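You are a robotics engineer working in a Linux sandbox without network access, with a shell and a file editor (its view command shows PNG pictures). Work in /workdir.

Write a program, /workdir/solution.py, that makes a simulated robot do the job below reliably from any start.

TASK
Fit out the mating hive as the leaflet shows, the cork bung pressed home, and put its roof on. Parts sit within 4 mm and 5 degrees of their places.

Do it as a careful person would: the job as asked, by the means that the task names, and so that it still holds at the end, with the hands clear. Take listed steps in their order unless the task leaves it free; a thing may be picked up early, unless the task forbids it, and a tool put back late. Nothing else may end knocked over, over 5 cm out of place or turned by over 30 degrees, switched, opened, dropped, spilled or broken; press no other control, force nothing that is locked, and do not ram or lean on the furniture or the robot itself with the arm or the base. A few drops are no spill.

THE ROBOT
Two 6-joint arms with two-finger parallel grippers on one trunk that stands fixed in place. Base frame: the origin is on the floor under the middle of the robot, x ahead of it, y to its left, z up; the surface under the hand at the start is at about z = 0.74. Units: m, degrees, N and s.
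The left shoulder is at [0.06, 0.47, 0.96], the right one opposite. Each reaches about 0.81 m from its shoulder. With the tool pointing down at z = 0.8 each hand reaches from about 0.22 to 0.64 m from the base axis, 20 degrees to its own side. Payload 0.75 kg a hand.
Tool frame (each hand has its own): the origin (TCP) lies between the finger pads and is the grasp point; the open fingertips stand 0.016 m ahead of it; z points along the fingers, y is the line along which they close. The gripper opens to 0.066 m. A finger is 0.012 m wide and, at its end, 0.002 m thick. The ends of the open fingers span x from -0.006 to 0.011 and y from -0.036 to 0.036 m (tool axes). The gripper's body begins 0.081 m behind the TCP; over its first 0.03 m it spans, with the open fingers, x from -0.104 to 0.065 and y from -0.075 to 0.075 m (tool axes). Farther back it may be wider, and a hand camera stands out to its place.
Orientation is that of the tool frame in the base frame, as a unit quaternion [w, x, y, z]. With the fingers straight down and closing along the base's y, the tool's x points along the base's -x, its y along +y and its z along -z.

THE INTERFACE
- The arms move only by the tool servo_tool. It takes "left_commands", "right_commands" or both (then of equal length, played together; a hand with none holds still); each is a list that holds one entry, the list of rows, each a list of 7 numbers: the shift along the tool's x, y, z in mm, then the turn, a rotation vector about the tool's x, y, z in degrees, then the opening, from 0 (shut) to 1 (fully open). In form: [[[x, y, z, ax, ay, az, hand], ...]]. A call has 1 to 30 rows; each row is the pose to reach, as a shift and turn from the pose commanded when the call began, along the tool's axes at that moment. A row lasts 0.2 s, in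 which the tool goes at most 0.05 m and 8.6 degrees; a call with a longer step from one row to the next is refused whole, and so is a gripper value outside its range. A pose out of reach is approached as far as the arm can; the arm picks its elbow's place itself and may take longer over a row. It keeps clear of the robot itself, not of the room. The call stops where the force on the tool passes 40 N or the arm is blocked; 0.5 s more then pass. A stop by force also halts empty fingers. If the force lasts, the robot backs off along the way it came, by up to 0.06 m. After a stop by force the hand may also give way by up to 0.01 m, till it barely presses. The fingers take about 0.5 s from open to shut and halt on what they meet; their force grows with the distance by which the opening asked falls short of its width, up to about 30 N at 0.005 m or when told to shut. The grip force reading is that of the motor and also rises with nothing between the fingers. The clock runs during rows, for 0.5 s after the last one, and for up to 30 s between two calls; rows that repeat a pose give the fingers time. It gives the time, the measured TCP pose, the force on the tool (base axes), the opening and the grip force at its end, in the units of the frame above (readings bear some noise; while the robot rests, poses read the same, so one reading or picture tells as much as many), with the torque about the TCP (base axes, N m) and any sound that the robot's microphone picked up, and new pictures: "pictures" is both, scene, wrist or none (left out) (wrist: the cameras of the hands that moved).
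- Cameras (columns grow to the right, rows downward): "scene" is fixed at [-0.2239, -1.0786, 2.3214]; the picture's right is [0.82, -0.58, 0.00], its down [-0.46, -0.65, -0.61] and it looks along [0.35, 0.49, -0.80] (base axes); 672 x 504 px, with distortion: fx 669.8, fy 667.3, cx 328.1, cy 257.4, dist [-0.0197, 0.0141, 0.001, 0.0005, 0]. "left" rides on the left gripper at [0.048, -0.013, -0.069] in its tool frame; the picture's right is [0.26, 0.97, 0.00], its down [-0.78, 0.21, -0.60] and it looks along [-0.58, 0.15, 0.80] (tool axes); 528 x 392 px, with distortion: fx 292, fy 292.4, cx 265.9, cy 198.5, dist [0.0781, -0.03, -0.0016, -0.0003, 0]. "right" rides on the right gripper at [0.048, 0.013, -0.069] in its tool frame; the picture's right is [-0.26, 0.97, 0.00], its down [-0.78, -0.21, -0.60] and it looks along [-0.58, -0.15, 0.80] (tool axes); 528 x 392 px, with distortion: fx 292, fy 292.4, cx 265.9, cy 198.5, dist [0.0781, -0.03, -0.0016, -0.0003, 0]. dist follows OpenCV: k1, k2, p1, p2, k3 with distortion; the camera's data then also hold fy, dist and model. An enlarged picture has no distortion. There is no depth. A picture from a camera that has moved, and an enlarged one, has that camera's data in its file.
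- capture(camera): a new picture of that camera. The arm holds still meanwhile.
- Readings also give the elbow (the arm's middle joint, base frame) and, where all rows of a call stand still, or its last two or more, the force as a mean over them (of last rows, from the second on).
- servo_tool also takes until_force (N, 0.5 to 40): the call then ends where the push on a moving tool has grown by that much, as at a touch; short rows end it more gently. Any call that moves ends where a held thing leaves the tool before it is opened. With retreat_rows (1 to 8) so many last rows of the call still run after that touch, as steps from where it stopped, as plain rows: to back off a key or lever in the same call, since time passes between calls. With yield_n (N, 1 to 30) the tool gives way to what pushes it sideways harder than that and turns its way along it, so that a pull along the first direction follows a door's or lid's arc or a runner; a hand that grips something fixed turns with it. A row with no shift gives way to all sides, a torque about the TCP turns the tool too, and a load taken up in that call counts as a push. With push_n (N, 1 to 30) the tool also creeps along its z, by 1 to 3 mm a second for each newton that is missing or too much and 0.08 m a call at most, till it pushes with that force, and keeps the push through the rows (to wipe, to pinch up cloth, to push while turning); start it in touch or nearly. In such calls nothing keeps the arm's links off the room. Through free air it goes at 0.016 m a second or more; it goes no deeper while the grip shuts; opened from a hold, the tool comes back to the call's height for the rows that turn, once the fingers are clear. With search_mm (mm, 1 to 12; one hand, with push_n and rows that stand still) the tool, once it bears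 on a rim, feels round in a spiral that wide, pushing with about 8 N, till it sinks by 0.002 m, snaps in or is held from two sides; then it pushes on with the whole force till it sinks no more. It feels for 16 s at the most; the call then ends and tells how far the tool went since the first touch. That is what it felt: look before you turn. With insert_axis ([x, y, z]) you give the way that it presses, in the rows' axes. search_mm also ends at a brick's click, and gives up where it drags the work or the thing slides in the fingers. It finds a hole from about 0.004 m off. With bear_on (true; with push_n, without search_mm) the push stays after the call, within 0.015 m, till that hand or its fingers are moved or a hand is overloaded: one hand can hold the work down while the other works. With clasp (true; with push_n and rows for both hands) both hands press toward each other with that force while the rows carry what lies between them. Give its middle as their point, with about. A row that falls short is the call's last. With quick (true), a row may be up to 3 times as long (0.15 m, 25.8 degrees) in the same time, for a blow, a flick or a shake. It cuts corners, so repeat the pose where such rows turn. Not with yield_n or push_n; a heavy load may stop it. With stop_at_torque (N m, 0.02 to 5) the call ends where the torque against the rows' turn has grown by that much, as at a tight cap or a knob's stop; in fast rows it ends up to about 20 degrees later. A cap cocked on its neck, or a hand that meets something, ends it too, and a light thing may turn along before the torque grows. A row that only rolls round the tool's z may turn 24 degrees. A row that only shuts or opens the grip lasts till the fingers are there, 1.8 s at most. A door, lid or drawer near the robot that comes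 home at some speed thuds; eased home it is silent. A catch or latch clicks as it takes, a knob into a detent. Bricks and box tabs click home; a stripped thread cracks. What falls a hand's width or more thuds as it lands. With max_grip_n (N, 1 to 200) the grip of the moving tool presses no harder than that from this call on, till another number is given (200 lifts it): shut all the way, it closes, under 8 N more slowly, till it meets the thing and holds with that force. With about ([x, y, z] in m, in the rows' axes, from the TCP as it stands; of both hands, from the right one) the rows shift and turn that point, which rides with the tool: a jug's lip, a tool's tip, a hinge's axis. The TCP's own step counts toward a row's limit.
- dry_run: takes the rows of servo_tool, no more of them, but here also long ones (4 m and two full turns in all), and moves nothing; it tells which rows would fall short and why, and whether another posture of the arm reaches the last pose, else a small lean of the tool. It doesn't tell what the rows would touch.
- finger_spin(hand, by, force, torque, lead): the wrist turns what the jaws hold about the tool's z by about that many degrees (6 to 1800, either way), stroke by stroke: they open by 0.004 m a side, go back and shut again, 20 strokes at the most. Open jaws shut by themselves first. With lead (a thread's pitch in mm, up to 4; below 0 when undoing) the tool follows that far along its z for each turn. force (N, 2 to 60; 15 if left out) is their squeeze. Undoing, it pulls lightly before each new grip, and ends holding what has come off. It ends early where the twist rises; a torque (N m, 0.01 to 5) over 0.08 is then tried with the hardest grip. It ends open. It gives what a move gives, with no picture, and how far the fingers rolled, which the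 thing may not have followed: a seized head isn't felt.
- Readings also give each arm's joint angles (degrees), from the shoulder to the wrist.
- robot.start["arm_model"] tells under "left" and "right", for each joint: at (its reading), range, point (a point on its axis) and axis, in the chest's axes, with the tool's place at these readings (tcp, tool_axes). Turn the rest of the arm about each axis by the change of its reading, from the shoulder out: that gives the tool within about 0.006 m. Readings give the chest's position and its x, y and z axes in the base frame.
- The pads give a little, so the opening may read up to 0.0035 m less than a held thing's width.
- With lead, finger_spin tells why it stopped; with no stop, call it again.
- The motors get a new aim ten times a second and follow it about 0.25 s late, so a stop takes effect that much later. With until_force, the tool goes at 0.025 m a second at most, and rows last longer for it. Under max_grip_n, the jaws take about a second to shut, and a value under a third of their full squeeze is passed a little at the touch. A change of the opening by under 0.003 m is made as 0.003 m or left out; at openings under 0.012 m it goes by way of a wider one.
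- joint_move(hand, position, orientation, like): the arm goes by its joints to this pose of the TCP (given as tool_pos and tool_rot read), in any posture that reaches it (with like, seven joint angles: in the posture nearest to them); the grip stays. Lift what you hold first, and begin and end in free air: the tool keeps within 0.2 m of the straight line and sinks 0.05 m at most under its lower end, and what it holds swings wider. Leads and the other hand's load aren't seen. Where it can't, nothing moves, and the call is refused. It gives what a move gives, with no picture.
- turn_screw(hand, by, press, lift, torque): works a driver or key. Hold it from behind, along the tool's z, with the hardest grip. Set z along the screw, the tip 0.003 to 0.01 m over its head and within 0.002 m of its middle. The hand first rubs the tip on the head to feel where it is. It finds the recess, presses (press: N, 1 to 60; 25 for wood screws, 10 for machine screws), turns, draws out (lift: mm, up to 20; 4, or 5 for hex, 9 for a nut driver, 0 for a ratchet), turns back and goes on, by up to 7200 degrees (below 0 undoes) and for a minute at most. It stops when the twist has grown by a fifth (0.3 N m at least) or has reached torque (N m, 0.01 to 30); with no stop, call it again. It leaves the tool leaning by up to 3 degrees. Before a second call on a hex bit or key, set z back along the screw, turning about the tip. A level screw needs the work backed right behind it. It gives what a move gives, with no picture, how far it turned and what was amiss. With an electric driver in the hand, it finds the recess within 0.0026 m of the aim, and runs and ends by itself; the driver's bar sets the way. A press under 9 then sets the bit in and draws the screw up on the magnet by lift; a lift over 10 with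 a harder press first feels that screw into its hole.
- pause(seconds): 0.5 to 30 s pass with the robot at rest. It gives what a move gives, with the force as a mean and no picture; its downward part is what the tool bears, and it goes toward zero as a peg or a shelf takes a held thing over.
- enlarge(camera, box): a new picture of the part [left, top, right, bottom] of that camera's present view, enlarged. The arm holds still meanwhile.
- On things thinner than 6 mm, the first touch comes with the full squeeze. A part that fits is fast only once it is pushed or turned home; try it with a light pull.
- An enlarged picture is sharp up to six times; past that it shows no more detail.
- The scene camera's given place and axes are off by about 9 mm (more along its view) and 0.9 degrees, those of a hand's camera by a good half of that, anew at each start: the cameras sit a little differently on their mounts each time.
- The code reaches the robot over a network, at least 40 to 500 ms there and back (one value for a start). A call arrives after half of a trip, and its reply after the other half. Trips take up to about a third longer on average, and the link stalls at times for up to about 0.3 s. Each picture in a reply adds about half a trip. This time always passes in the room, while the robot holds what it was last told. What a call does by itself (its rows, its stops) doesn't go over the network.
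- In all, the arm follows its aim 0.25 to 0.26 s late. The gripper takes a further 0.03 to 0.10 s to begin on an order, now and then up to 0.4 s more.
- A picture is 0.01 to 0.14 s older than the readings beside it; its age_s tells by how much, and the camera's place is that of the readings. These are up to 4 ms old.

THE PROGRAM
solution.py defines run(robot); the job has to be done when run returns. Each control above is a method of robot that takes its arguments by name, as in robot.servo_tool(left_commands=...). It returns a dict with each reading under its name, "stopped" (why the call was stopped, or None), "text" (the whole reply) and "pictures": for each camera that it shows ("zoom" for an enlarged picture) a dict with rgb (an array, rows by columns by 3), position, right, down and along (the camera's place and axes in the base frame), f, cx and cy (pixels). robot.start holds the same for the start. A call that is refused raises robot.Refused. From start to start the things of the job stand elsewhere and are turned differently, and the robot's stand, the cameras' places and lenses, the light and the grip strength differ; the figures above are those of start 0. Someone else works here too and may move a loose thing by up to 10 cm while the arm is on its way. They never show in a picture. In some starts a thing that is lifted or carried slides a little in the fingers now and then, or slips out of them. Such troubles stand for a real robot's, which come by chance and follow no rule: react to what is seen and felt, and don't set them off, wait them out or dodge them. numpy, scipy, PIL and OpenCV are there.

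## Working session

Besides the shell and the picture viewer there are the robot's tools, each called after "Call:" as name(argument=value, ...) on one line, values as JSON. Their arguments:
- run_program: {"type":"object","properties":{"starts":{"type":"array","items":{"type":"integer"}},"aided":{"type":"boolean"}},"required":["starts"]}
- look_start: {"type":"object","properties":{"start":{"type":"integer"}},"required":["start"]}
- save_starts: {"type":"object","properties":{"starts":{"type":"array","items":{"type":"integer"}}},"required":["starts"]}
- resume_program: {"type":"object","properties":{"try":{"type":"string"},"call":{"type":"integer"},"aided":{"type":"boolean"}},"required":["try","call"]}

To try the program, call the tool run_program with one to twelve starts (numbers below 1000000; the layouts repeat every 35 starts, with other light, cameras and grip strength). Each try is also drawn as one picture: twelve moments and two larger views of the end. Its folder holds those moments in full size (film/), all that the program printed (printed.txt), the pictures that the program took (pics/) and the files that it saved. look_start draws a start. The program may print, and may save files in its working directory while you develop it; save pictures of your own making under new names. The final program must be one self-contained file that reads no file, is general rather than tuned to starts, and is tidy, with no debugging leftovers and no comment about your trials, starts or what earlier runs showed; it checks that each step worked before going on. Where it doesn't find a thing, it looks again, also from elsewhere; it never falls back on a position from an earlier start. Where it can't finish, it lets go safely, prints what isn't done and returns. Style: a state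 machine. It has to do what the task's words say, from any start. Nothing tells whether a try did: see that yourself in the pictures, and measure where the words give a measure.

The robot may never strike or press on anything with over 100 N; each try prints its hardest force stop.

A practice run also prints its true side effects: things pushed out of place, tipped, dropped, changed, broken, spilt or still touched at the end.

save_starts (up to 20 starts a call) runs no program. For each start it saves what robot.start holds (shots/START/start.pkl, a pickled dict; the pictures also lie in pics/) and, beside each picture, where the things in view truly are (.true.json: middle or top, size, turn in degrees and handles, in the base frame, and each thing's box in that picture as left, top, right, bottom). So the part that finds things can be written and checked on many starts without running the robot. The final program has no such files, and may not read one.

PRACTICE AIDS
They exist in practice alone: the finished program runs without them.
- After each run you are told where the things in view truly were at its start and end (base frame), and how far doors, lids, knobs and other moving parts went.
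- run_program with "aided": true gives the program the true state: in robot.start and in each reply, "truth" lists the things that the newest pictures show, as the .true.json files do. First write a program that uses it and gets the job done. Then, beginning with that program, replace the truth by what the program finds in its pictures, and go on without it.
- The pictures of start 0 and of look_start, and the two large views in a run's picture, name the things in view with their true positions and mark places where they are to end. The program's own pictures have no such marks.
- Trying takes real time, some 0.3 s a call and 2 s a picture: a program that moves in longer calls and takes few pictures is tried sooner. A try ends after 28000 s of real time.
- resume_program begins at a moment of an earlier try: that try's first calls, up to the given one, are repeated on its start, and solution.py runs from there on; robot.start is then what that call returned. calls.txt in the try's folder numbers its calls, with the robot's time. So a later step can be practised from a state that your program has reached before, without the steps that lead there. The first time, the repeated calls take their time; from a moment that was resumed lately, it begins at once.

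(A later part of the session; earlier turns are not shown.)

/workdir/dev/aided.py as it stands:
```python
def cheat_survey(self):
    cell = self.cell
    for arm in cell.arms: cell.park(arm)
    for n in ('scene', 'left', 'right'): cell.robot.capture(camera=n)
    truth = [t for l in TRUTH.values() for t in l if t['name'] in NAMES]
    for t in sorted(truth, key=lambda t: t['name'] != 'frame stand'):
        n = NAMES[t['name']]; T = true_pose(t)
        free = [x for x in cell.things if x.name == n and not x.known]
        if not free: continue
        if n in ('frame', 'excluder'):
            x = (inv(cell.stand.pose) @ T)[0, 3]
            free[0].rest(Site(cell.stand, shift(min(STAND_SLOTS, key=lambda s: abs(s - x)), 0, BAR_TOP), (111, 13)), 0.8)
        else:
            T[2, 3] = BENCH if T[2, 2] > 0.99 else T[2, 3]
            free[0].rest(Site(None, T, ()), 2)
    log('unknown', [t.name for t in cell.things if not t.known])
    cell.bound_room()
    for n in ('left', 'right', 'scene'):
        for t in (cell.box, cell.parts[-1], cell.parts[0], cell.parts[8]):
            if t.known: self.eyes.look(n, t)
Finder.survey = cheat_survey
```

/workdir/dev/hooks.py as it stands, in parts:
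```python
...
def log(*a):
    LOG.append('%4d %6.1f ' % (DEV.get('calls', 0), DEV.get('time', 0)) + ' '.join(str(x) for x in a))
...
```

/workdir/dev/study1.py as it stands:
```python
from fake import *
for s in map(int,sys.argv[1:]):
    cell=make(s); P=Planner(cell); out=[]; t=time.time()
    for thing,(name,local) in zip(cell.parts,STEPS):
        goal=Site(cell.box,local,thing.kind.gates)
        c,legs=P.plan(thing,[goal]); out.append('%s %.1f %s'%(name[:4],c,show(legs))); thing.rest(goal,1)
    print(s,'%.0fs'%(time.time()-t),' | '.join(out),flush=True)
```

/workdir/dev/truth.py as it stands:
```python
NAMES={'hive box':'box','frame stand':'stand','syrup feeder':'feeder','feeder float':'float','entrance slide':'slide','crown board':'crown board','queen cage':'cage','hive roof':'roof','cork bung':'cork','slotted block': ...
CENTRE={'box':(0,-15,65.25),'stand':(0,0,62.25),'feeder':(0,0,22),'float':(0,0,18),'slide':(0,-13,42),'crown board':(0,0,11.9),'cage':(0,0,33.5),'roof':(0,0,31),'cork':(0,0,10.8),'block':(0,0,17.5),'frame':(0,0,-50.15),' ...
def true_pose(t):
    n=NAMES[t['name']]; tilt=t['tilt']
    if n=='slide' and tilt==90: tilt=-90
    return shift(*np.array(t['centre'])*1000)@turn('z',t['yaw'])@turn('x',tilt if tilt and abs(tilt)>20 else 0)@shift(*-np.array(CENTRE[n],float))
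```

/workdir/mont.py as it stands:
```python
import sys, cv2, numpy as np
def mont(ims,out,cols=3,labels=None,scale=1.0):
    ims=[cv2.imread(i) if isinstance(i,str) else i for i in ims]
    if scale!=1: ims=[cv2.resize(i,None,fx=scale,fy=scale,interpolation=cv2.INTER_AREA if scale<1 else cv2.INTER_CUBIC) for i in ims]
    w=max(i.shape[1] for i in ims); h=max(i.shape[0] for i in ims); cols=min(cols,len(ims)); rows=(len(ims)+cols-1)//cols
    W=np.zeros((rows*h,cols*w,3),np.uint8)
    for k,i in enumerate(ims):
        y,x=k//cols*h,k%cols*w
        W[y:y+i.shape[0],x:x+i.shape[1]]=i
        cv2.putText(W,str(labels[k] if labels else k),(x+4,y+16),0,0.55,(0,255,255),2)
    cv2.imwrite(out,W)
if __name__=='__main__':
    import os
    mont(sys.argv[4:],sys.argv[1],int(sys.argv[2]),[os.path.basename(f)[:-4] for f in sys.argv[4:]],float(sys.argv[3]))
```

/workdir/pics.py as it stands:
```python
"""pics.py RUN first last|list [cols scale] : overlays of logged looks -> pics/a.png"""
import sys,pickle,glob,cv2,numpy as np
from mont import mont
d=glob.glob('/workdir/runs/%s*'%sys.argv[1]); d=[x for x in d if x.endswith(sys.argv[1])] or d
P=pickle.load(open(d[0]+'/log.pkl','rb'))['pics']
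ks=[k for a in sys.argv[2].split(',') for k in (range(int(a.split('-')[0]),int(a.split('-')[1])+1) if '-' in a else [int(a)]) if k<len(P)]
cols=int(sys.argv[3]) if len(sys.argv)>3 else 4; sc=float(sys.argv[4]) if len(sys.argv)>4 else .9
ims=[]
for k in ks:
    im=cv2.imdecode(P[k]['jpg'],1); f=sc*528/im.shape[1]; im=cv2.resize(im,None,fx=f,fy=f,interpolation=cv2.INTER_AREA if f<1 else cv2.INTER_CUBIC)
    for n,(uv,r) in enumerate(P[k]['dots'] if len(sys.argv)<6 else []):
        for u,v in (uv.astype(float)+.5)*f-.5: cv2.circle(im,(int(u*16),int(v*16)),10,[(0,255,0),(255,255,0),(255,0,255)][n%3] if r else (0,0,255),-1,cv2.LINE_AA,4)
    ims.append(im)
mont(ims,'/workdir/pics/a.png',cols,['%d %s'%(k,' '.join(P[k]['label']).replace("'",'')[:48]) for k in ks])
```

```bash
cd /workdir
wc runs/011_start8/log.txt; head -120 runs/011_start8/log.txt | cut -c1-170
```

```text
 1061 16179 84700 runs/011_start8/log.txt
   1    0.0 calibrate left True 0.81/3 [-3.6  3.3  3.8  0.  -0.2  0. ] 
   2    0.0 calibrate right True 0.78/2 [ 4.1  0.6 -4.1  0.  -0.   0.1] 
   3    5.9     swing left off [-0.4  0.4 -0.1  0.5 -0.1 -0.1] 
   4   10.2     swing right off [ 0.5  0.2 -0.3 -0.6  0.1  0.5] 
   7   10.2 unknown []
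   8   10.2   pic 0 left crown board True 0.72/3 0.72/3 len 786 moved [-11.1   9.4 -14.    2.3   0.7  -2.7] vs truth [ 0.  -0.2 -0.1] tilt 0/0
   9   10.2   pic 1 right roof True 0.78/4 0.78/3 len 1364 moved [-10.5   5.  -18.    0.2   1.9  -0.5] vs truth [-0.   0.2 -0. ] tilt 0/0
  10   10.2   pic 2 scene box True 0.66/3 0.66/3 len 6006 moved [ -9.2 -33.6  -5.9  -1.1   0.3   0.1] vs truth [-0.4  0.1  0.2] tilt 0/0
  11   10.2   pic 3 scene roof True 0.79/24 0.79/17 len 1981 moved [-1.   1.8 -3.6  0.5 -0.3  1.2] vs truth [-0.7 -0.3 -0. ] tilt 0/0
  12   10.2   pic 4 scene feeder True 0.71/1 0.71/1 len 1418 moved [ 0.6 -0.8  0.1  0.  -0.1  0.4] vs truth [-0.6 -0.  -0. ] tilt 0/0
  13   10.2   pic 5 scene crown board True 0.84/1 0.84/0 len 1157 moved [ 0.3  1.2 -0.  -0.  -0.   0.6] vs truth [ 0.1  0.8 -0.1] tilt 0/0
  13   10.2 PLAN feeder 0.0 R0>box 
  13   10.2 == reach feeder
  14   22.7     swing right off [ 0.4 -0.1  0.  -0.2 -0.3  0.4] 
  15   22.7   pic 6 right feeder True 0.65/4 0.66/2 len 1215 moved [ 2.   2.5  1.7 -0.4 -1.1  0.5] vs truth [-0.5 -0.3  0. ] tilt 0/0
  15   22.7 == grasp feeder
  17   25.3   pic 7 right feeder True 0.66/1 0.66/1 len 1064 moved [ 0.2  0.1 -0.2  0.1 -0.1  0.1] vs truth [-0.5 -0.3  0. ] tilt 0/0
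  17   25.3     settle right miss 0.5 
  22   33.5     settle right miss 1.2 
  23   34.9     jaws right 0 -> 3.0 force 31.1 
  26   38.7   pic 8 right feeder True 0.63/3 0.64/0 len 890 moved [ 0.9 -0.1 -2.4  0.1 -0.3  0. ] vs truth [ 0.   0.1 -0. ] tilt 0/0
  26   38.7   in hand [-0.7 -0.2  2.3 -0.1 -0.2 -0. ] 
  26   38.7 PLAN feeder 0.0 R0>box 
  26   38.7 == carry feeder
  28   50.2     swing right off [-0.1 -0.3  1.1 -0.  -0.5 -0.1] 
  29   55.6     swing left off [ 0.1  0.3 -0.7  0.5 -0.  -0.4] 
  29   55.6 == insert feeder
  30   57.2     settle right miss 1.0 
  31   57.2   pic 9 left box True 0.66/1 0.56/4 len 2966 moved [ 1.2  6.5  8.   0.7 -0.4 -0. ] vs truth [1.5 0.2 0.2] tilt 0/0
  31   57.2   pic 9 left feeder True 0.63/9 0.63/1 len 1143 moved [ 0.8 -2.2  0.1 -0.2 -1.2 -0.4] vs truth [ 1.4  1.3 -0.1] tilt 1/1
  32   57.2   pic 10 right box True 0.71/26 0.72/2 len 606 moved [-4.  -1.7  1.  -0.3  0.5 -0.1] vs truth [1.6 0.3 0.3] tilt 0/0
  32   57.2   pic 10 right feeder True 0.65/6 0.65/0 len 848 moved [-0.3 -0.1  0.1 -0.   0.2  0.1] vs truth [ 1.6  0.5 -0.7] tilt 1/1
  34   62.8     settle right miss 0.8 
  34   62.8     settle right miss 0.8 
  35   62.8   pic 11 left box True 0.66/2 0.67/1 len 1948 moved [ 0.2  0.2 -0.   0.  -0.1  0.1] vs truth [1.5 0.3 0.3] tilt 0/0
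  35   62.8   pic 11 left feeder True 0.62/9 0.65/0 len 1143 moved [ 0.4  0.1  0.2  0.   0.2 -0.1] vs truth [ 1.4 -0.6 -1.5] tilt 1/0
  36   62.8   pic 12 right box True 0.72/2 0.72/1 len 606 moved [-0.1 -0.3 -0.1 -0.1 -0.  -0.1] vs truth [1.5 0.3 0.3] tilt 0/0
  36   62.8   pic 12 right feeder True 0.64/3 0.64/0 len 890 moved [-0.1 -0.   0.1 -0.   0.1  0. ] vs truth [ 0.9  1.1 -1.1] tilt 1/0
  40   70.8     settle right miss 0.9 
  41   72.6   lower 42.3 True at [ 0.3 -1.2 43.  -0.   0.  -0. ] 
  42   74.6     settle right miss 0.9 
  43   76.2   lower -1.5 True at [ 0.1 -1.   1.3 -0.1 -0.1 -0.3] 
  43   76.2 == release feeder
  44   77.8     jaws right 9 -> 7.9 force 0.0 
  47   83.2     jaws right 66 -> 66.0 force 0.1 
  48   83.2   pic 13 right box True 0.69/4 0.69/2 len 2962 moved [-0.6 -0.6 -0.4 -0.3  0.  -0.1] vs truth [1.6 0.3 0.3] tilt 0/0
  48   83.2   pic 13 right feeder True 0.64/4 0.60/7 len 1097 moved [ 1.1 -0.2  1.5  0.1 -0.   0.1] vs truth [ 1.   0.8 -1.1] tilt 0/0
  49   83.2   pic 14 left box True 0.70/1 0.70/1 len 2747 moved [ 0.2  0.   0.2 -0.  -0.   0. ] vs truth [1.6 0.3 0.3] tilt 0/0
  49   83.2   pic 14 left feeder True 0.71/4 0.70/0 len 926 moved [-0.5  0.1  0.6  0.1  0.1 -0.1] vs truth [ 0.9  0.4 -0.5] tilt 0/0
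  49   83.2 RELEASED feeder off [ 0.7 -0.1  2.   0.2  0.1  0.1] 
  49   83.2 PLAN float 0.0 R0>box 
  49   83.2 == reach float
  50   90.2     swing right off [-0.1 -0.3 -0.1 -0.1 -0.1 -0.6] 
  51   90.2   pic 15 right float True 0.69/4 0.69/1 len 480 moved [ 3.  -4.2  0.5 -0.1  0.   0.5] vs truth [ 2.3 -1.5  0. ] tilt 0/0
  51   90.2 == grasp float
  53   92.6   pic 16 right float True 0.68/1 0.68/0 len 464 moved [-0.1  0.2 -0.1  0.   0.   0.1] vs truth [ 2.4 -1.5  0. ] tilt 0/0
  53   92.6     settle right miss 1.0 
  55   96.6     settle right miss 0.6 
  56   98.0     jaws right 0 -> 12.5 force 30.6 
  59  101.8   pic 17 right float True 0.58/1 0.55/0 len 324 moved [-0.7  0.4 -0.8  0.3 -0.3 -0. ] vs truth [ 2.  -1.5  0.1] tilt 1/0
  59  101.8   in hand [ 0.8 -0.   0.8 -0.4 -0.2  0. ] 
  59  101.8 PLAN float 0.0 R0>box 
  59  101.8 == carry float
  60  108.4     swing right off [ 0.1  0.1  0.1  0.  -0.1  0. ] 
  61  110.7     swing left off [-0.3 -0.1 -0.2  0.4 -0.2 -0.8] 
  61  110.7 == insert float
  62  112.3     settle right miss 0.5 
  63  112.3   pic 18 left box True 0.75/3 0.75/3 len 1347 moved [-0.3 -0.2 -1.3 -0.1  0.1 -0. ] vs truth [1.1 0.5 0.3] tilt 0/0
  63  112.3   pic 18 left float True 0.59/4 0.59/0 len 412 moved [-1.4 -0.2 -1.3  0.   0.2 -0. ] vs truth [ 1.   0.2 -0.6] tilt 1/0
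  64  112.3   pic 19 right box True 0.72/4 0.72/1 len 1083 moved [ 1.1 -0.6 -0.5 -0.1  0.   0. ] vs truth [1.2 0.4 0.3] tilt 0/0
  64  112.3   pic 19 right float True 0.59/1 0.60/0 len 324 moved [-0.1  0.1  0.2  0.  -0.  -0.1] vs truth [0.2 0.3 0. ] tilt 1/0
  67  118.8     settle right miss 0.8 
  68  120.5   lower 34.0 True at [-0.2  1.1 35.3 -0.  -0.1  0.1] 
  69  122.5     settle right miss 0.9 
  70  124.1   lower -1.5 False at [-0.7  2.2  3.   0.6  0.2  0. ] 
  70  124.1 == release float
  71  126.6     jaws right 19 -> 18.5 force 0.1 
  74  131.6     jaws right 66 -> 66.0 force 0.2 
  75  131.6   pic 20 right box True 0.72/2 0.72/1 len 1593 moved [ 0.2 -0.5 -0.2 -0.   0.1 -0.1] vs truth [1.2 0.4 0.3] tilt 0/0
  75  131.6   pic 20 right float True 0.56/1 0.61/2 len 389 moved [ 0.8  0.9  0.4 -0.2 -0.1  0. ] vs truth [-0.3 -0.4 -3.3] tilt 0/0
  76  131.6   pic 21 left box True 0.77/2 0.77/1 len 1147 moved [ 0.2  0.3 -0.  -0.  -0.   0. ] vs truth [1.2 0.4 0.3] tilt 0/0
  76  131.6   pic 21 left float True 0.10/0 0.73/1 len 84 moved [ 1.4  1.6  2.3  0.2 -0.8 -0. ] vs truth [ 1.5 -1.1 -1. ] tilt 0/1
  76  131.6 RELEASED float off [ 2.2  2.5  2.7  0.  -0.9  0. ] 
  76  131.6 PLAN float 0.5 R12>box 
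  76  131.6 == reach float
  77  137.7     swing right off [-0.2 -0.3 -0.5 -0.5  0.3  0.1] 
  78  137.7   pic 22 right float True 0.70/2 0.70/1 len 467 moved [-1.7  0.8  0.6  0.1 -0.  -0.1] vs truth [ 0.4 -1.3  0. ] tilt 0/0
  78  137.7 == grasp float
  80  140.1   pic 23 right float True 0.69/1 0.69/0 len 456 moved [ 0.4  0.1  0.2  0.  -0.  -0.1] vs truth [ 0.4 -1.2  0. ] tilt 0/0
  80  140.1     settle right miss 1.1 
  83  145.6     settle right miss 0.6 
  84  147.0     jaws right 0 -> 12.5 force 30.4 
  87  150.8   pic 24 right float True 0.59/1 0.59/0 len 319 moved [ 0.3 -0.1  1.3 -0.2  0.1  0. ] vs truth [ 0.3 -0.8  0.9] tilt 0/0
  87  150.8   in hand [ 0.5 -0.1 -1.1 -0.2 -0.  -0. ] 
  87  150.8 PLAN float 0.3 R12>box 
  87  150.8 == carry float
  88  156.2     swing right off [-0.2  0.3  0.   0.3  0.2 -0.2] 
  89  158.5     swing left off [ 0.1 -0.5  1.  -0.1 -0.1  0.9] 
  89  158.5 == insert float
  90  160.1     settle right miss 1.0 
  91  160.1   pic 25 left box True 0.72/2 0.72/2 len 1338 moved [-0.3  0.2 -1.  -0.  -0.   0. ] vs truth [1.1 0.5 0.3] tilt 0/0
  91  160.1   pic 25 left float True 0.57/1 0.56/0 len 414 moved [ 0.4  0.5 -0.3  0.2  0.1  0. ] vs truth [0.5 0.9 0.4] tilt 0/0
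  92  160.1   pic 26 right box True 0.76/11 0.76/2 len 1961 moved [ 0.6 -1.7 -0.4 -0.3  0.   0.1] vs truth [1.1 0.5 0.3] tilt 0/0
  92  160.1   pic 26 right float True 0.63/1 0.64/1 len 312 moved [-0.  -0.1  0.1 -0.   0.  -0.1] vs truth [-0.1  0.6 -0.3] tilt 0/0
  96  167.9     settle right miss 0.4 
  97  169.8   lower 34.0 True at [-0.4 -0.3 36.2 -0.3 -0.1 -0. ] 
  99  173.1     settle right miss 0.7 
 100  174.7   lower -1.5 False at [-0.5 -1.1  3.4 -0.4  0.   0.1] 
 100  174.7 == release float
 101  176.6     jaws right 19 -> 18.5 force 0.0 
 104  181.9     jaws right 66 -> 66.0 force 0.1 
 105  181.9   pic 27 right box True 0.78/0 0.78/0 len 1893 moved [ 0.1  0.   0.1  0.  -0.  -0. ] vs truth [1.1 0.5 0.3] tilt 0/0
 105  181.9   pic 27 right float True 0.55/2 0.63/2 len 461 moved [-0.7 -1.2  4.1 -0.2  0.1 -0.5] vs truth [1.  0.1 0.5] tilt 0/0
 106  181.9   pic 28 left box True 0.74/3 0.73/0 len 1388 moved [-0.2  0.3 -0.1 -0.  -0.   0. ] vs truth [1.1 0.5 0.3] tilt 0/0
 106  181.9   pic 28 left float True 0.69/1 0.69/0 len 84 moved [-0.  -0.  -0.6  0.1  0.   0. ] vs truth [ 1.   0.1 -0.1] tilt 0/0
 106  181.9 RELEASED float off [-0.7 -1.2  3.5 -0.1  0.2 -0.5] 
 106  181.9 PLAN excluder 12.5 L35>air R24>box (5.9s)
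 106  181.9 == reach excluder
 107  196.3     swing left off [-0.  -0.   0.1  0.  -0.3 -0.5] 
 108  196.3   pic 29 left stand True 0.66/3 0.64/2 len 738 moved [-3.5 -3.8 -0.9 -0.7  0.3  0. ] vs truth [-0.7  1.1  0.2] tilt 0/0
```

View /workdir/runs/011_start8/film.png

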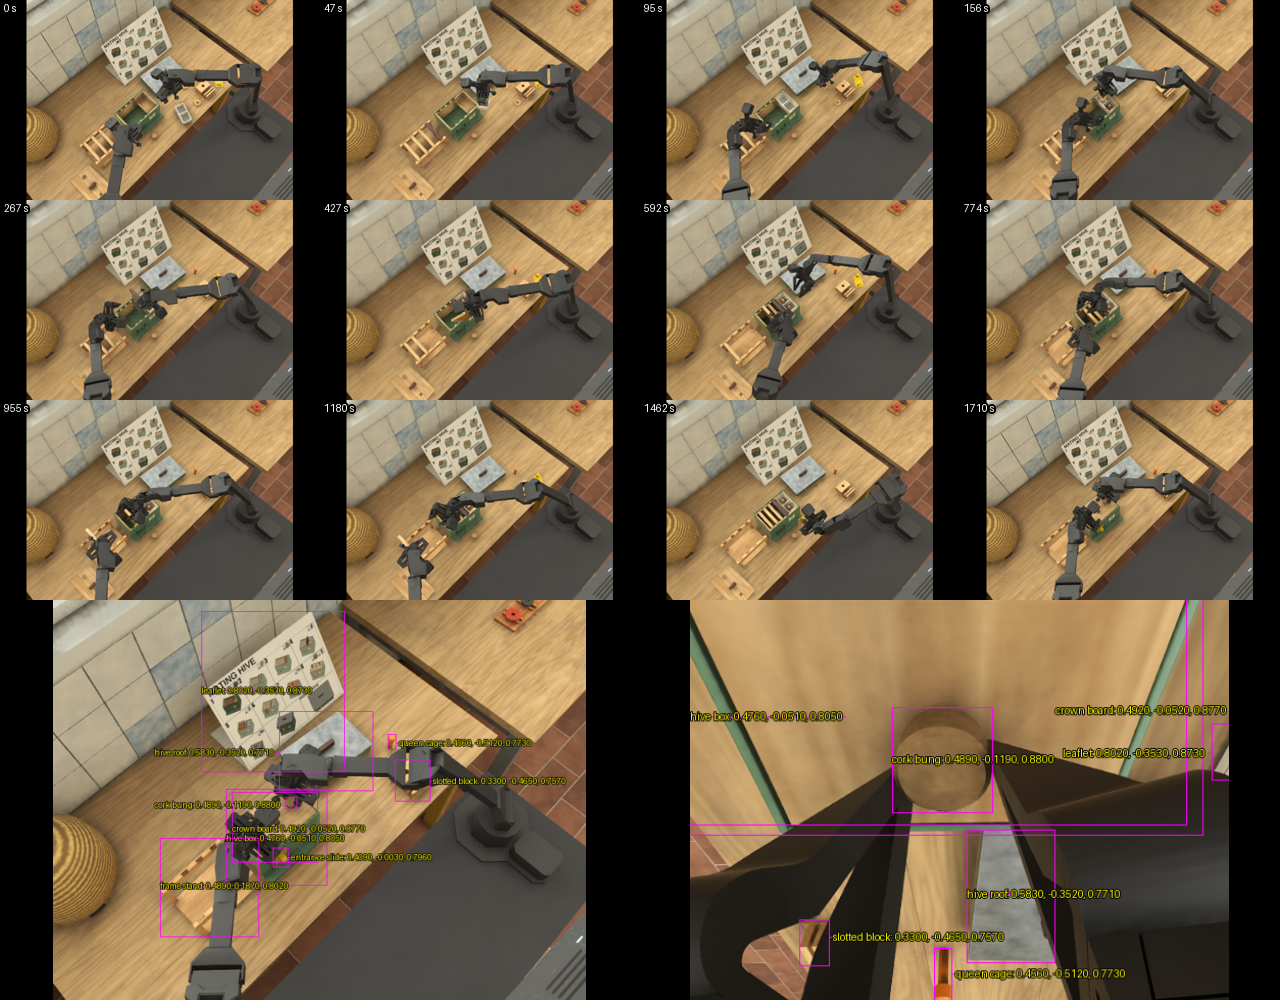

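```bash
cd /workdir && sed -n 120,330p runs/011_start8/log.txt | grep -v "swing\|jaws" | cut -c1-150 | sed 's/  */ /g' | awk '{$2="";print}' | head -130
```

```text
108  pic 29 left stand True 0.66/3 0.64/2 len 738 moved [-3.5 -3.8 -0.9 -0.7 0.3 0. ] vs truth [-0.7 1.1 0.2] tilt 0/0
108  pic 29 left excluder True 0.75/1 0.75/0 len 365 moved [ 0. 0.3 0.2 -0. -0.5 0.1] vs truth [-0.5 0.8 -0.6] tilt 0/0
108  == grasp excluder
110  pic 30 left excluder True 0.77/2 0.78/2 len 320 moved [-0. 0.2 -0.1 0. -0.4 -0. ] vs truth [-0.4 0.6 -0.7] tilt 0/1
110  settle left miss 1.2
111  settle left miss 0.4
115  pic 31 left excluder True 0.81/2 0.82/2 len 299 moved [ 0.6 -0. -1.4 -1.6 0. -0.3] vs truth [-2.4 -0.7 -3.1] tilt 1/2
115  in hand [-0.5 0.3 0.5 -0.1 -1.5 0.3]
115  PLAN excluder 10.2 L37>air R24>box (4.7s)
115  == carry excluder
117  == reach excluder
119  pic 32 right excluder True 0.77/1 0.80/4 len 386 moved [-1.6 -0.4 1.4 0.5 0.1 0.2] vs truth [ 0.5 1.5 -1.8] tilt 1/0
119  == grasp excluder
121  pic 33 right excluder True 0.77/1 0.79/2 len 389 moved [ 0. -0.1 0.6 0.2 -0.1 -0. ] vs truth [ 1.2 1.5 -1.8] tilt 1/0
121  settle right miss 0.9
123  settle right miss 0.9
127  pic 34 right excluder True 0.72/1 0.74/2 len 269 moved [ 0.3 -0.8 -1.4 1.2 -0.3 0.3] vs truth [ 0.7 1.1 -1.8] tilt 1/1
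127  in hand [ 0.4 -0.2 1. 0.4 -1.2 -0.2]
127  PLAN excluder 2.8 R25>box
127  == carry excluder
131  == insert excluder
133  settle right miss 1.4
134  pic 35 left box True 0.63/2 0.64/1 len 2178 moved [-1.5 -0.1 -0.4 0.1 0.4 0.2] vs truth [1.1 0.2 0.3] tilt 0/0
134  pic 35 left excluder True 0.60/2 0.68/0 len 455 moved [-0.4 0.5 1. -0.3 1.4 -0.7] vs truth [ 0.4 -0.1 -0.6] tilt 1/2
135  pic 36 right box True 0.71/2 0.71/0 len 2396 moved [-1. -0.1 -0.3 0. 0.1 -0.1] vs truth [1.2 0.2 0.3] tilt 0/0
135  pic 36 right excluder True 0.70/11 0.73/4 len 272 moved [ 0. -0.6 0. 0. -0.7 0.4] vs truth [-0.7 0.1 -0.5] tilt 1/1
137  settle right miss 0.7
137  settle right miss 0.7
138  pic 37 left box True 0.64/1 0.64/0 len 2207 moved [-0.1 -0. -0. -0. 0. 0.1] vs truth [1.1 0.2 0.3] tilt 0/0
138  pic 37 left excluder True 0.65/2 0.65/0 len 465 moved [-0. 0.3 -0.1 -0. 0.1 -0. ] vs truth [ 0.8 -0.4 -0.7] tilt 0/0
139  pic 38 right box True 0.72/1 0.72/1 len 2537 moved [-0. 0. -0.1 0. 0. -0. ] vs truth [1.1 0.2 0.3] tilt 0/0
139  pic 38 right excluder True 0.71/3 0.72/5 len 274 moved [-0.1 -0.2 -0. 0. -0.1 0. ] vs truth [-0.6 1.2 -1. ] tilt 0/0
141  settle right miss 0.8
142  lower 104.0 True at [ -0.4 -0.7 104.7 -0.3 -0.1 0.1]
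143  settle right miss 0.9
144  pic 39 left box True 0.65/1 0.65/0 len 2133 moved [-0.1 0. 0.1 -0. 0. 0. ] vs truth [1.1 0.2 0.3] tilt 0/0
144  pic 39 left excluder True 0.64/1 0.65/1 len 574 moved [-0.2 -0. -0.1 0. -0. -0. ] vs truth [ 1.1 -0.4 -0.1] tilt 1/0
145  pic 40 right box True 0.70/2 0.71/0 len 2449 moved [ 0.1 -0.4 -0.1 -0. 0. -0. ] vs truth [1.1 0.2 0.3] tilt 0/0
145  pic 40 right excluder True 0.70/1 0.77/5 len 272 moved [-0. -0.6 1.5 -0.4 7.4 -0. ] vs truth [ 0.3 -6.2 0.5] tilt 0/8
150  settle right miss 1.0
150  settle right miss 1.0
151  pic 41 left box True 0.61/1 0.62/0 len 2121 moved [ 0. -0. 0.1 -0. -0. 0. ] vs truth [1.1 0.2 0.3] tilt 0/0
151  pic 41 left excluder True 0.52/7 0.61/4 len 624 moved [ 0.2 1.1 -1.5 0.5 -6.6 -0.3] vs truth [ 0.9 0.3 -0.6] tilt 7/7
152  pic 42 right box True 0.69/2 0.69/0 len 2285 moved [-0.7 0.2 0. 0. 0.1 -0.1] vs truth [1.1 0.3 0.3] tilt 0/0
152  pic 42 right excluder True 0.69/4 0.67/0 len 282 moved [ 0.5 -0.4 -0.1 0.1 -0.2 0.2] vs truth [-0.4 1.3 -0.7] tilt 7/7
156  settle right miss 0.9
156  settle right miss 0.9
157  pic 43 left box True 0.65/0 0.65/0 len 2132 moved [-0. 0. 0. -0. -0. 0.] vs truth [1.2 0.3 0.3] tilt 0/0
157  pic 43 left excluder True 0.64/1 0.64/1 len 582 moved [-0.4 0.1 -0.1 0. -0. -0.1] vs truth [ 1.3 0.1 -0.3] tilt 1/0
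158  pic 44 right box True 0.71/1 0.71/0 len 2493 moved [ 0. -0.2 -0. 0. 0. -0. ] vs truth [1.1 0.2 0.3] tilt 0/0
158  pic 44 right excluder True 0.70/5 0.77/7 len 259 moved [-0.9 -1.4 3.7 -1.3 7.8 0.1] vs truth [ 2.3 -7.1 3.4] tilt 1/8
163  settle right miss 0.8
163  settle right miss 0.8
164  pic 45 left box True 0.40/18 0.62/2 len 2072 moved [-5.3 -2.3 0.1 -0.1 -0. -1.4] vs truth [ 1.1 -0. 0.3] tilt 0/0
164  pic 45 left excluder True 0.53/21 0.59/6 len 636 moved [ 0.2 1.8 -3.5 1.4 -7.5 -0.4] vs truth [ 0.8 -0.2 -1. ] tilt 8/8
165  pic 46 right box True 0.67/1 0.67/1 len 2236 moved [-0. -0. -0.3 0. 0.1 -0.1] vs truth [ 1. -0.1 0.2] tilt 0/0
165  pic 46 right excluder True 0.70/4 0.68/6 len 274 moved [ 0.8 -0.4 -0.1 0. 0.3 0.5] vs truth [-0.8 1. -1.2] tilt 8/8
170  settle right miss 0.9
171  lower 87.0 True at [ 0.5 -0.3 88. -0.1 -0.3 -0.1]
173  settle right miss 1.1
174  pic 47 left box True 0.74/1 0.74/1 len 1658 moved [ 0.2 -0. 0.2 -0. -0.1 0. ] vs truth [ 1.1 -0.1 0.3] tilt 0/0
174  pic 47 left excluder True 0.70/5 0.71/0 len 506 moved [-0.5 0.3 0.4 0.3 0.2 0.2] vs truth [ 1.3 0.2 -1.1] tilt 0/0
175  pic 48 right box True 0.74/6 0.74/4 len 946 moved [-0.4 -0.4 0.7 -0.1 0.1 0.1] vs truth [ 1.1 -0. 0.3] tilt 0/0
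175  pic 48 right excluder True 0.68/1 0.70/4 len 277 moved [ 0. -0.1 0. 0. -0.1 -0. ] vs truth [-0.8 0.7 -2. ] tilt 0/0
177  settle right miss 0.6
178  lower 12.0 True at [ 0.5 0.7 12.8 -0.1 0.1 0. ]
179  settle right miss 0.6
180  lower -1.5 True at [ 0.5 -0.6 0.1 -0.1 -0.1 -0.1]
180  == release excluder
185  pic 49 right box True 0.63/5 0.63/1 len 2497 moved [ 1. -0.6 -0.1 -0. -0.2 -0. ] vs truth [1. 0.9 0.3] tilt 0/0
185  pic 49 right excluder True 0.78/3 0.78/8 len 454 moved [ 0.5 -1.1 1.3 0.4 0.5 -0.1] vs truth [0.8 0.4 0.6] tilt 0/1
186  pic 50 left box True 0.75/3 0.75/0 len 2052 moved [ 0.3 0.1 0. 0. -0. 0.1] vs truth [1.1 0.8 0.3] tilt 0/0
186  pic 50 left excluder True 0.67/1 0.71/1 len 499 moved [ 0. -0. -0.7 -0.1 -0.1 -0. ] vs truth [ 1. 0.4 -0.1] tilt 0/0
186  RELEASED excluder off [ 0.6 -1. 0.6 0.3 0.4 -0.1]
186  PLAN frame 9.0 L35>air R35>box (6.4s)
186  == reach frame
188  pic 51 left stand True 0.66/1 0.66/0 len 1461 moved [-0.5 -0.6 -0.3 -0.1 0.2 -0.2] vs truth [0.2 1.6 0.3] tilt 0/0
188  pic 51 left frame True 0.83/12 0.82/2 len 616 moved [ 0.1 -0.2 0.1 0.3 -1.6 0.1] vs truth [ 1.2 0.2 -1.3] tilt 0/2
188  == grasp frame
190  pic 52 left frame True 0.80/6 0.82/2 len 658 moved [ 0.2 -0.2 -0.4 0.1 -0.4 -0.1] vs truth [ 1.2 0.2 -1.5] tilt 0/2
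190  settle left miss 1.1
191  settle left miss 0.4
195  pic 53 left frame True 0.77/2 0.77/2 len 416 moved [ 0.3 0.2 -0. -0.9 -0.9 0.1] vs truth [-0.1 -0.6 -1.9] tilt 1/3
195  in hand [ 0.3 0.3 -0.2 -0.6 -0.9 -0.6]
195  PLAN frame 7.0 L36>air R35>box (5.8s)
195  == carry frame
197  == reach frame
200  pic 54 right frame True 0.65/8 0.68/3 len 573 moved [-0.1 0.1 0.8 -0.1 -1. -0. ] vs truth [-0.7 0.4 -0.8] tilt 2/0
200  == grasp frame
202  pic 55 right frame True 0.66/5 0.71/1 len 760 moved [ 0.5 -1.4 1. 0.4 -0. 0. ] vs truth [-0.9 0.6 -0.2] tilt 2/1
203  settle right miss 1.1
204  settle right miss 0.8
208  pic 56 right frame True 0.72/2 0.75/1 len 420 moved [-0.4 -0.9 1.3 -0.8 -0.8 -0.2] vs truth [0. 2.2 1.7] tilt 1/1
208  in hand [ 1.3 0.2 -0.2 0.6 0.8 0.6]
208  PLAN frame 0.0 R34>box
208  == carry frame
212  == insert frame
213  settle right miss 1.0
214  pic 57 left box True 0.66/1 0.66/0 len 1989 moved [ 0.8 -0. 0.5 -0. -0.1 0.1] vs truth [1.1 0.6 0.3] tilt 0/0
214  pic 57 left frame True 0.72/45 0.74/1 len 988 moved [-0.6 1.3 -3.3 0.9 2.6 -0.3] vs truth [ 0.7 -0.7 -1.3] tilt 2/3
215  pic 58 right box True 0.69/1 0.70/0 len 2127 moved [ 0.1 -0.3 0.2 0.1 0. 0. ] vs truth [1.1 0.6 0.3] tilt 0/0
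215  pic 58 right frame True 0.72/4 0.73/1 len 497 moved [ 1.1 -0.2 0.4 -0.1 0.2 0.2] vs truth [-0.6 0.8 -1.4] tilt 2/3
221  settle right miss 1.8
222  settle right miss 1.2
223  pic 59 left box True 0.67/0 0.67/0 len 1436 moved [-0.1 -0. 0.1 -0. 0. 0. ] vs truth [1.1 0.6 0.3] tilt 0/0
223  pic 59 left frame True 0.72/1 0.73/0 len 1033 moved [-0.1 0.3 0.1 -0. -0. -0.1] vs truth [ 0.3 -0.1 -0.9] tilt 1/0
224  pic 60 right box True 0.70/3 0.72/1 len 2049 moved [ 0.7 -0.3 -0. 0. -0.1 -0. ] vs truth [1.1 0.6 0.3] tilt 0/0
224  pic 60 right frame True 0.70/1 0.72/0 len 497 moved [ 0.1 -0. 0.1 -0. -0.1 0. ] vs truth [-1.3 0.7 -1.4] tilt 1/0
229  settle right miss 0.8
229  settle right miss 0.8
230  pic 61 left box True 0.66/1 0.66/0 len 1494 moved [-0.1 -0.2 0.1 -0. 0. -0. ] vs truth [1.1 0.6 0.3] tilt 0/0
230  pic 61 left frame True 0.74/2 0.74/0 len 1071 moved [-0.1 0.4 0.2 0. 0. -0.1] vs truth [ 0.8 -0.2 -0.5] tilt 1/0
231  pic 62 right box True 0.71/1 0.71/0 len 2046 moved [-0. 0. 0.1 0. 0. -0. ] vs truth [1.1 0.6 0.3] tilt 0/0
231  pic 62 right frame True 0.70/1 0.72/0 len 497 moved [ 0. -0. 0.1 -0. -0.1 0. ] vs truth [-0.6 0.4 -0.8] tilt 1/0
236  settle right miss 1.1
237  lower 101.0 True at [-0.9 -0.4 98.4 0.3 -0.1 0.1]
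239  settle right miss 1.4
240  pic 63 left box True 0.73/1 0.73/0 len 1988 moved [ 0.1 -0. 0.1 -0. -0. 0. ] vs truth [1.1 0.6 0.3] tilt 0/0
240  pic 63 left frame True 0.38/6 0.72/1 len 835 moved [ 0.3 -1.3 -3.7 4.4 -0.8 0.5] vs truth [ 0.7 0.1 -0.8] tilt 5/5
241  pic 64 right box True 0.60/4 0.62/2 len 1109 moved [-0.7 -0.1 -0.3 0.1 0.2 -0.1] vs truth [1.1 0.6 0.3] tilt 0/0
241  pic 64 right frame True 0.70/2 0.81/5 len 313 moved [-2.3 -1.6 7.2 -3.2 -4.5 -0.6] vs truth [4.5 2.7 5.8] tilt 5/5
246  settle right miss 0.7
246  settle right miss 0.7
247  pic 65 left box True 0.71/1 0.71/0 len 2040 moved [ 0. 0.1 -0.1 0. -0. 0. ] vs truth [1.1 0.6 0.3] tilt 0/0
247  pic 65 left frame True 0.45/18 0.73/4 len 734 moved [ 1.1 1.4 -7.5 5.1 2.8 -1.3] vs truth [ 0.8 1.2 -1.7] tilt 5/6
248  pic 66 right box True 0.54/3 0.56/2 len 862 moved [-0.3 0. -0.3 0. 0.1 -0. ] vs truth [1.2 0.6 0.3] tilt 0/0
248  pic 66 right frame True 0.71/9 0.81/4 len 318 moved [-1.3 -0.8 7.2 -4.2 -2.6 1.1] vs truth [4. 2.8 5. ] tilt 5/1
252  settle right miss 0.9
252  settle right miss 0.9
253  pic 67 left box True 0.71/0 0.71/0 len 2039 moved [-0. 0.1 -0. 0. 0. 0. ] vs truth [1.2 0.6 0.3] tilt 0/0
```

```bash
cd /workdir && python3 pics.py 011 38,40,39,62,64,63 3 1.2
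```

```text
(no output)
```

View /workdir/pics/a.png

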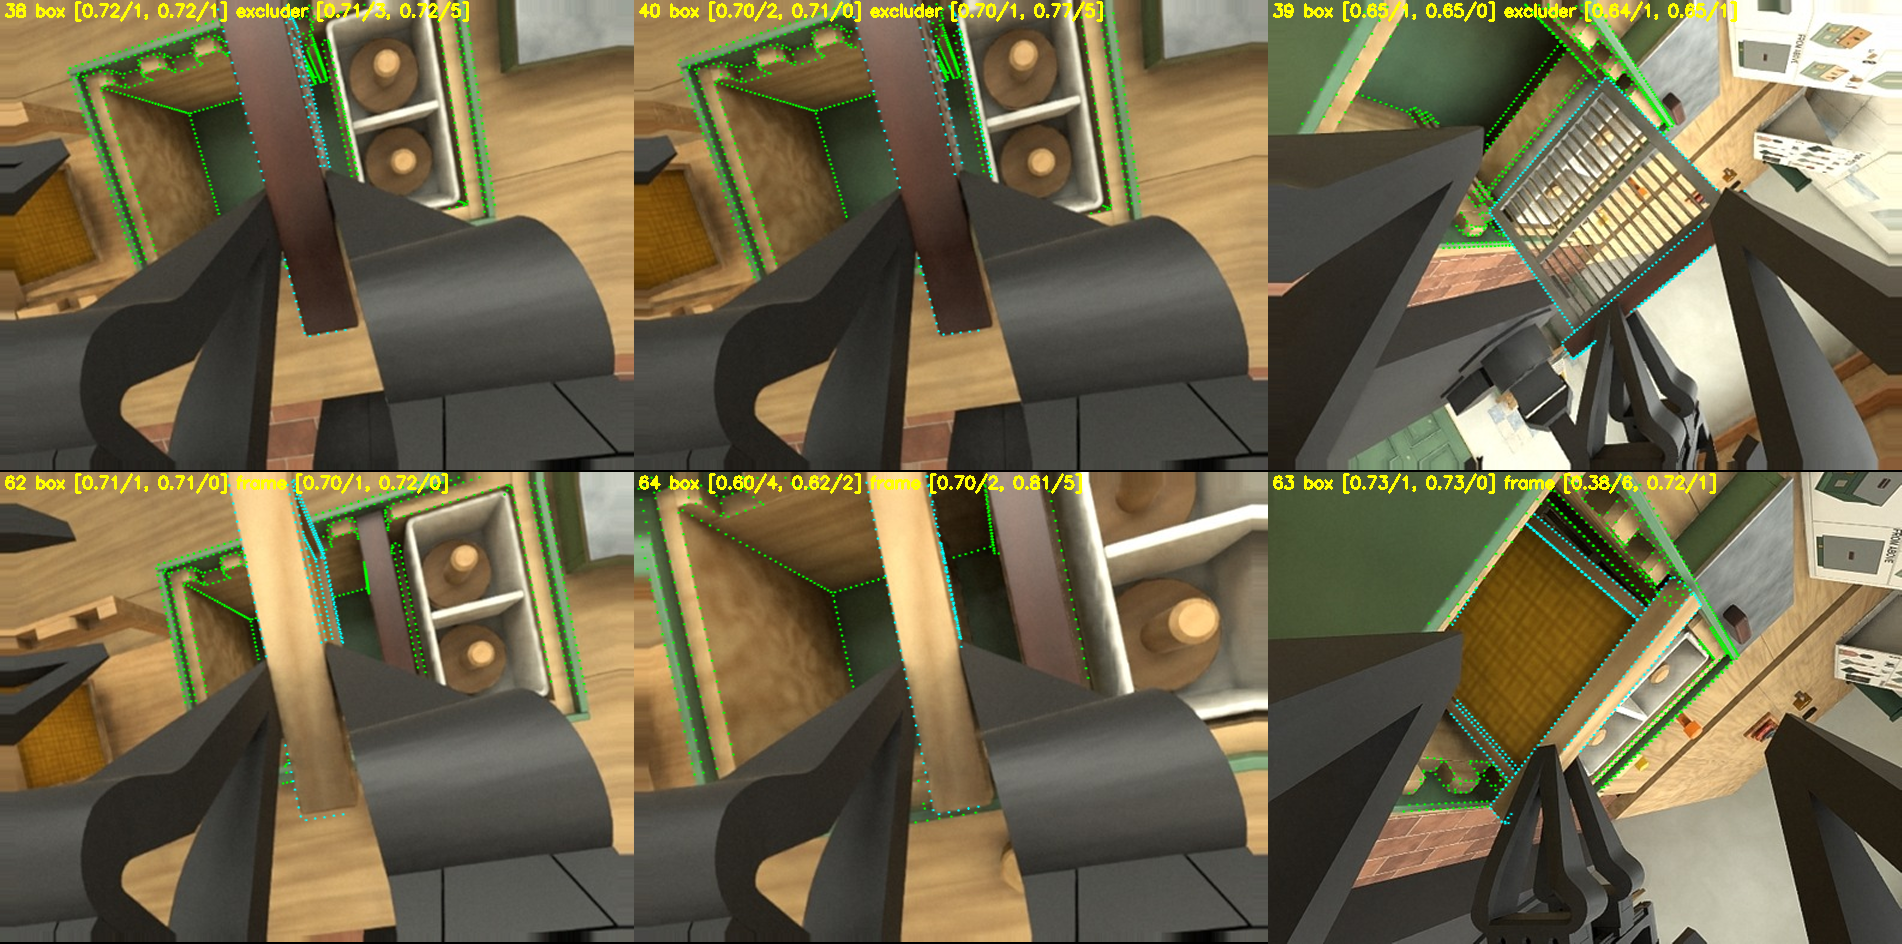

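```bash
cd /workdir && awk '$1>252' runs/011_start8/log.txt | grep "==\|lower\|in hand\|PLAN\|RELEASED\|TEXT\|STOP" | sed 's/  */ /g' | cut -c1-110 | head -120; awk '$1>186 && $1<640' runs/011_start8/log.txt | grep "pic.*frame" | awk '{printf "%s:%s ", $1, $NF}'
```

```text
 261 508.2 lower 12.0 True at [-0.5 -1.2 13.4 -0. -0.1 -0.3] 
 266 515.6 lower -1.5 False at [-0.1 -1.1 6.1 -0.4 -0.6 -0.5] 
 266 515.6 == release frame
 272 523.5 RELEASED frame off [ 1. 0.4 1. 0.2 0.6 -0. ] 
 272 523.5 PLAN frame 2.1 L35>box 
 272 523.5 == reach frame
 274 529.9 == grasp frame
 282 543.5 in hand [ 0.7 0.1 -0.4 1. 0.4 0. ] 
 282 543.5 PLAN frame 0.0 L35>box 
 282 543.5 == carry frame
 286 560.2 == insert frame
 308 589.3 lower 101.0 True at [ 0.7 -0.2 100.3 -0.3 0.1 -0.3] 
 313 596.9 lower 12.0 True at [-0. 0.7 12.3 0.1 0. 0.2] 
 317 602.8 lower -1.5 True at [ 0.3 0.9 0.5 0.1 -0.3 0.1] 
 317 602.8 == release frame
 323 609.0 RELEASED frame off [ 0.7 0.9 0.9 -0.1 -2.2 0.3] 
 323 609.0 PLAN frame 4.7 L24>box 
 323 609.0 == reach frame
 325 614.0 == grasp frame
 333 627.2 in hand [-0.1 0. 0.1 0.7 -1. -0.1] 
 333 627.2 PLAN frame 10.7 L25>stand L24>box (3.4s)
 333 627.2 == carry frame
 335 636.6 == insert frame
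 344 648.7 lower 104.0 True at [ 0.1 -0.1 104.1 0.2 -0.1 -0.1] 
 354 663.1 lower 6.0 True at [ 0.3 -0.5 6. -0.1 -0.1 -0.2] 
 357 667.5 lower -1.5 True at [ 0.3 0.2 0.1 0.3 -0.2 0. ] 
 357 667.5 == release frame
 363 674.5 RELEASED frame off [ 1.2 0.5 0.5 -0. 0.6 0.3] 
 363 674.5 PLAN frame 4.7 L24>box 
 363 674.5 == reach frame
 365 677.7 == grasp frame
 372 689.4 in hand [ 0.5 0.3 -0.6 -2. 0.5 -1.6] 
 372 689.4 PLAN frame 11.3 L24>stand L24>box (5.0s)
 372 689.4 == carry frame
 375 708.1 == insert frame
 387 723.6 lower 104.0 True at [ 0.1 -0. 103.8 0.1 0.2 -0.2] 
 392 731.2 lower 6.0 True at [ 0.2 0.4 7.9 0.2 -0.2 0.1] 
 394 734.2 lower -1.5 True at [-0.1 0. 0.6 -0.1 0.1 0. ] 
 394 734.2 == release frame
 400 740.5 RELEASED frame off [ 0. 0.9 0.4 -0.3 -2. 0.3] 
 400 740.5 PLAN frame 4.8 L24>box 
 400 740.5 == reach frame
 402 744.0 == grasp frame
 410 757.4 in hand [ 1.6 0.3 -1. -0.4 0.5 -0.5] 
 410 757.4 PLAN frame 11.0 L23>stand L24>box (3.6s)
 410 757.4 == carry frame
 412 765.3 == insert frame
 417 771.7 lower 104.0 True at [ 0.4 0.3 104. 0.1 0.1 -0.2] 
 422 779.3 lower 6.0 True at [ 0. 1. 6.5 0. -0.2 0. ] 
 424 782.3 lower -1.5 True at [ 1.3 0.5 0. 0. -0.3 -0.2] 
 424 782.3 == release frame
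 430 789.1 RELEASED frame off [ 1. 0.7 0.7 0.2 -0.9 0.1] 
 430 789.1 PLAN frame 4.8 L24>box 
 430 789.1 == reach frame
 432 792.7 == grasp frame
 439 804.5 in hand [ 0. -0. -0.4 0.7 -0.1 -0.2] 
 439 804.5 PLAN frame 10.8 L24>stand L24>box (4.3s)
 439 804.5 == carry frame
 441 814.9 == insert frame
 455 833.1 lower 104.0 True at [ 0.6 0.2 103.6 0.1 -0.1 0.2] 
 466 849.4 lower 6.0 True at [0.1 0.6 5.9 0.1 0.2 0.2] 
 468 852.4 lower -1.5 True at [ 0.2 1.1 0.2 0.1 -0. 0.2] 
 468 852.4 == release frame
 474 859.2 RELEASED frame off [ 1.1 0.8 0.5 0.2 0.5 -0.4] 
 474 859.2 PLAN frame 4.8 L24>box 
 474 859.2 == reach frame
 476 862.9 == grasp frame
 488 882.0 in hand [-0.9 -0.1 0.1 0.8 -2. 0.1] 
 488 882.0 PLAN frame 10.8 L26>stand L24>box (5.4s)
 488 882.0 == carry frame
 490 892.9 == insert frame
 496 901.1 lower 104.0 True at [ -0. 0.2 104.4 0.2 -0.3 -0. ] 
 502 910.2 lower 6.0 True at [ 0.5 0.2 6.5 0.1 -0.2 -0.1] 
 506 915.9 lower -1.5 True at [ 0.1 0.5 0.1 0.2 -0.1 -0. ] 
 506 915.9 == release frame
 512 922.5 RELEASED frame off [ 1. 0.5 0.7 0. 0.5 -0.1] 
 512 922.5 PLAN frame 4.8 L24>box 
 512 922.5 == reach frame
 514 926.4 == grasp frame
 522 939.7 in hand [ 0.9 -0. 1.1 0.9 -1.1 -0.4] 
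 522 939.7 PLAN frame 10.7 L25>stand L24>box (5.5s)
 522 939.7 == carry frame
 524 949.4 == insert frame
 532 959.8 lower 104.0 True at [ 2.4 -1.7 103.9 -0.2 -0. -0.4] 
 536 966.3 lower 6.0 True at [-0.8 1. 6. 0. 0. 0.2] 
 541 973.5 lower -1.5 True at [-0. 0.2 0. 0.1 -0.3 0. ] 
 541 973.5 == release frame
 547 980.3 RELEASED frame off [ 0.4 0. 0.5 -0. 0.5 -0.1] 
 547 980.3 PLAN frame 4.8 L24>box 
 547 980.3 == reach frame
 549 984.1 == grasp frame
 557 997.5 in hand [ 1.3 0.4 -1.5 -0.2 -0.5 -0.6] 
 557 997.5 PLAN frame 11.1 L25>stand L24>box (5.2s)
 557 997.5 == carry frame
 560 1018.5 == insert frame
 568 1029.6 lower 104.0 True at [ -0.8 0.3 101.8 -0.2 0.4 0. ] 
 572 1036.0 lower 6.0 True at [-0.8 -0.1 6.5 -0.1 0. 0.1] 
 575 1040.3 lower -1.5 True at [ 0.1 -0.7 0.6 0. -0.1 0. ] 
 575 1040.3 == release frame
 581 1047.3 RELEASED frame off [-0.1 -0.6 0.6 0.1 -1.2 0.1] 
 581 1047.3 PLAN frame 4.8 L24>box 
 581 1047.3 == reach frame
 583 1051.2 == grasp frame
 590 1062.7 in hand [-0.2 -0.1 -0.2 0.9 -0.2 -0.2] 
 590 1062.7 PLAN frame 10.8 L24>stand L24>box (3.4s)
 590 1062.7 == carry frame
 592 1072.0 == insert frame
 601 1083.8 lower 104.0 True at [ -0.5 0.9 104.7 0.2 0.1 0.2] 
 611 1098.2 lower 6.0 True at [-0.2 0. 5.5 -0. -0. 0. ] 
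 613 1101.2 lower -1.5 True at [0.4 0.9 0.1 0.1 0. 0. ] 
 613 1101.2 == release frame
 619 1107.8 RELEASED frame off [ 1.2 0.8 0.3 0.2 0.4 -0.2] 
 619 1107.8 PLAN frame 4.7 L24>box 
 619 1107.8 == reach frame
 621 1111.0 == grasp frame
 629 1124.0 in hand [ 0.6 0. -0.2 1. 0.4 0.3] 
 629 1124.0 PLAN frame 10.7 L24>stand L24>box (3.5s)
 629 1124.0 == carry frame
 631 1131.5 == insert frame
 636 1137.8 lower 104.0 True at [ 1.8 -0.4 104. 0. -0.4 -0.1] 
188:0/2 190:0/2 195:1/3 200:2/0 202:2/1 208:1/1 214:2/3 215:2/3 223:1/0 224:1/0 230:1/0 231:1/0 240:5/5 241:5/5 247:5/6 248:5/1 253:5/7 254:5/0 271:0/0 272:0/1 274:0/1 276:0/2 282:1/1 289:1/1 290:1/1 299:1/0 300:1/0 303:1/0 304:1/0 310:1/0 311:1/0 322:0/2 323:0/2 325:0/2 327:0/2 333:2/2 338:0/0 339:0/0 346:1/0 347:1/0 362:0/2 363:0/0 365:0/2 367:0/3 372:1/5 378:4/5 379:4/5 383:1/0 384:1/0 390:1/0 391:1/0 399:0/2 400:0/2 402:0/3 404:0/5 410:4/6 414:2/1 415:2/1 419:2/0 420:2/0 429:0/1 430:0/1 432:0/1 434:0/2 439:1/1 443:1/1 444:1/1 448:1/0 449:1/0 458:1/0 459:1/0 473:0/2 474:0/0 476:0/0 478:0/2 488:1/2 493:1/0 494:1/0 499:1/0 500:1/0 511:0/2 512:0/0 514:0/0 516:0/4 522:2/2 526:2/3 527:2/3 529:1/0 530:1/0 534:1/0 535:1/0 546:0/3 547:0/0 549:0/2 551:0/3 557:1/3 563:2/1 564:2/1 570:2/0 571:2/0 580:0/1 581:0/1 583:0/2 585:0/2 590:1/1 594:1/0 595:1/0 603:1/0 604:1/0 618:0/2 619:0/0 621:0/2 623:0/2 629:1/1 633:1/1 634:1/1 638:1/0 639:1/0 
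```

```bash
cd /workdir && python3 pics.py 011 52,55,56,59 2 1.8
```

```text
(no output)
```

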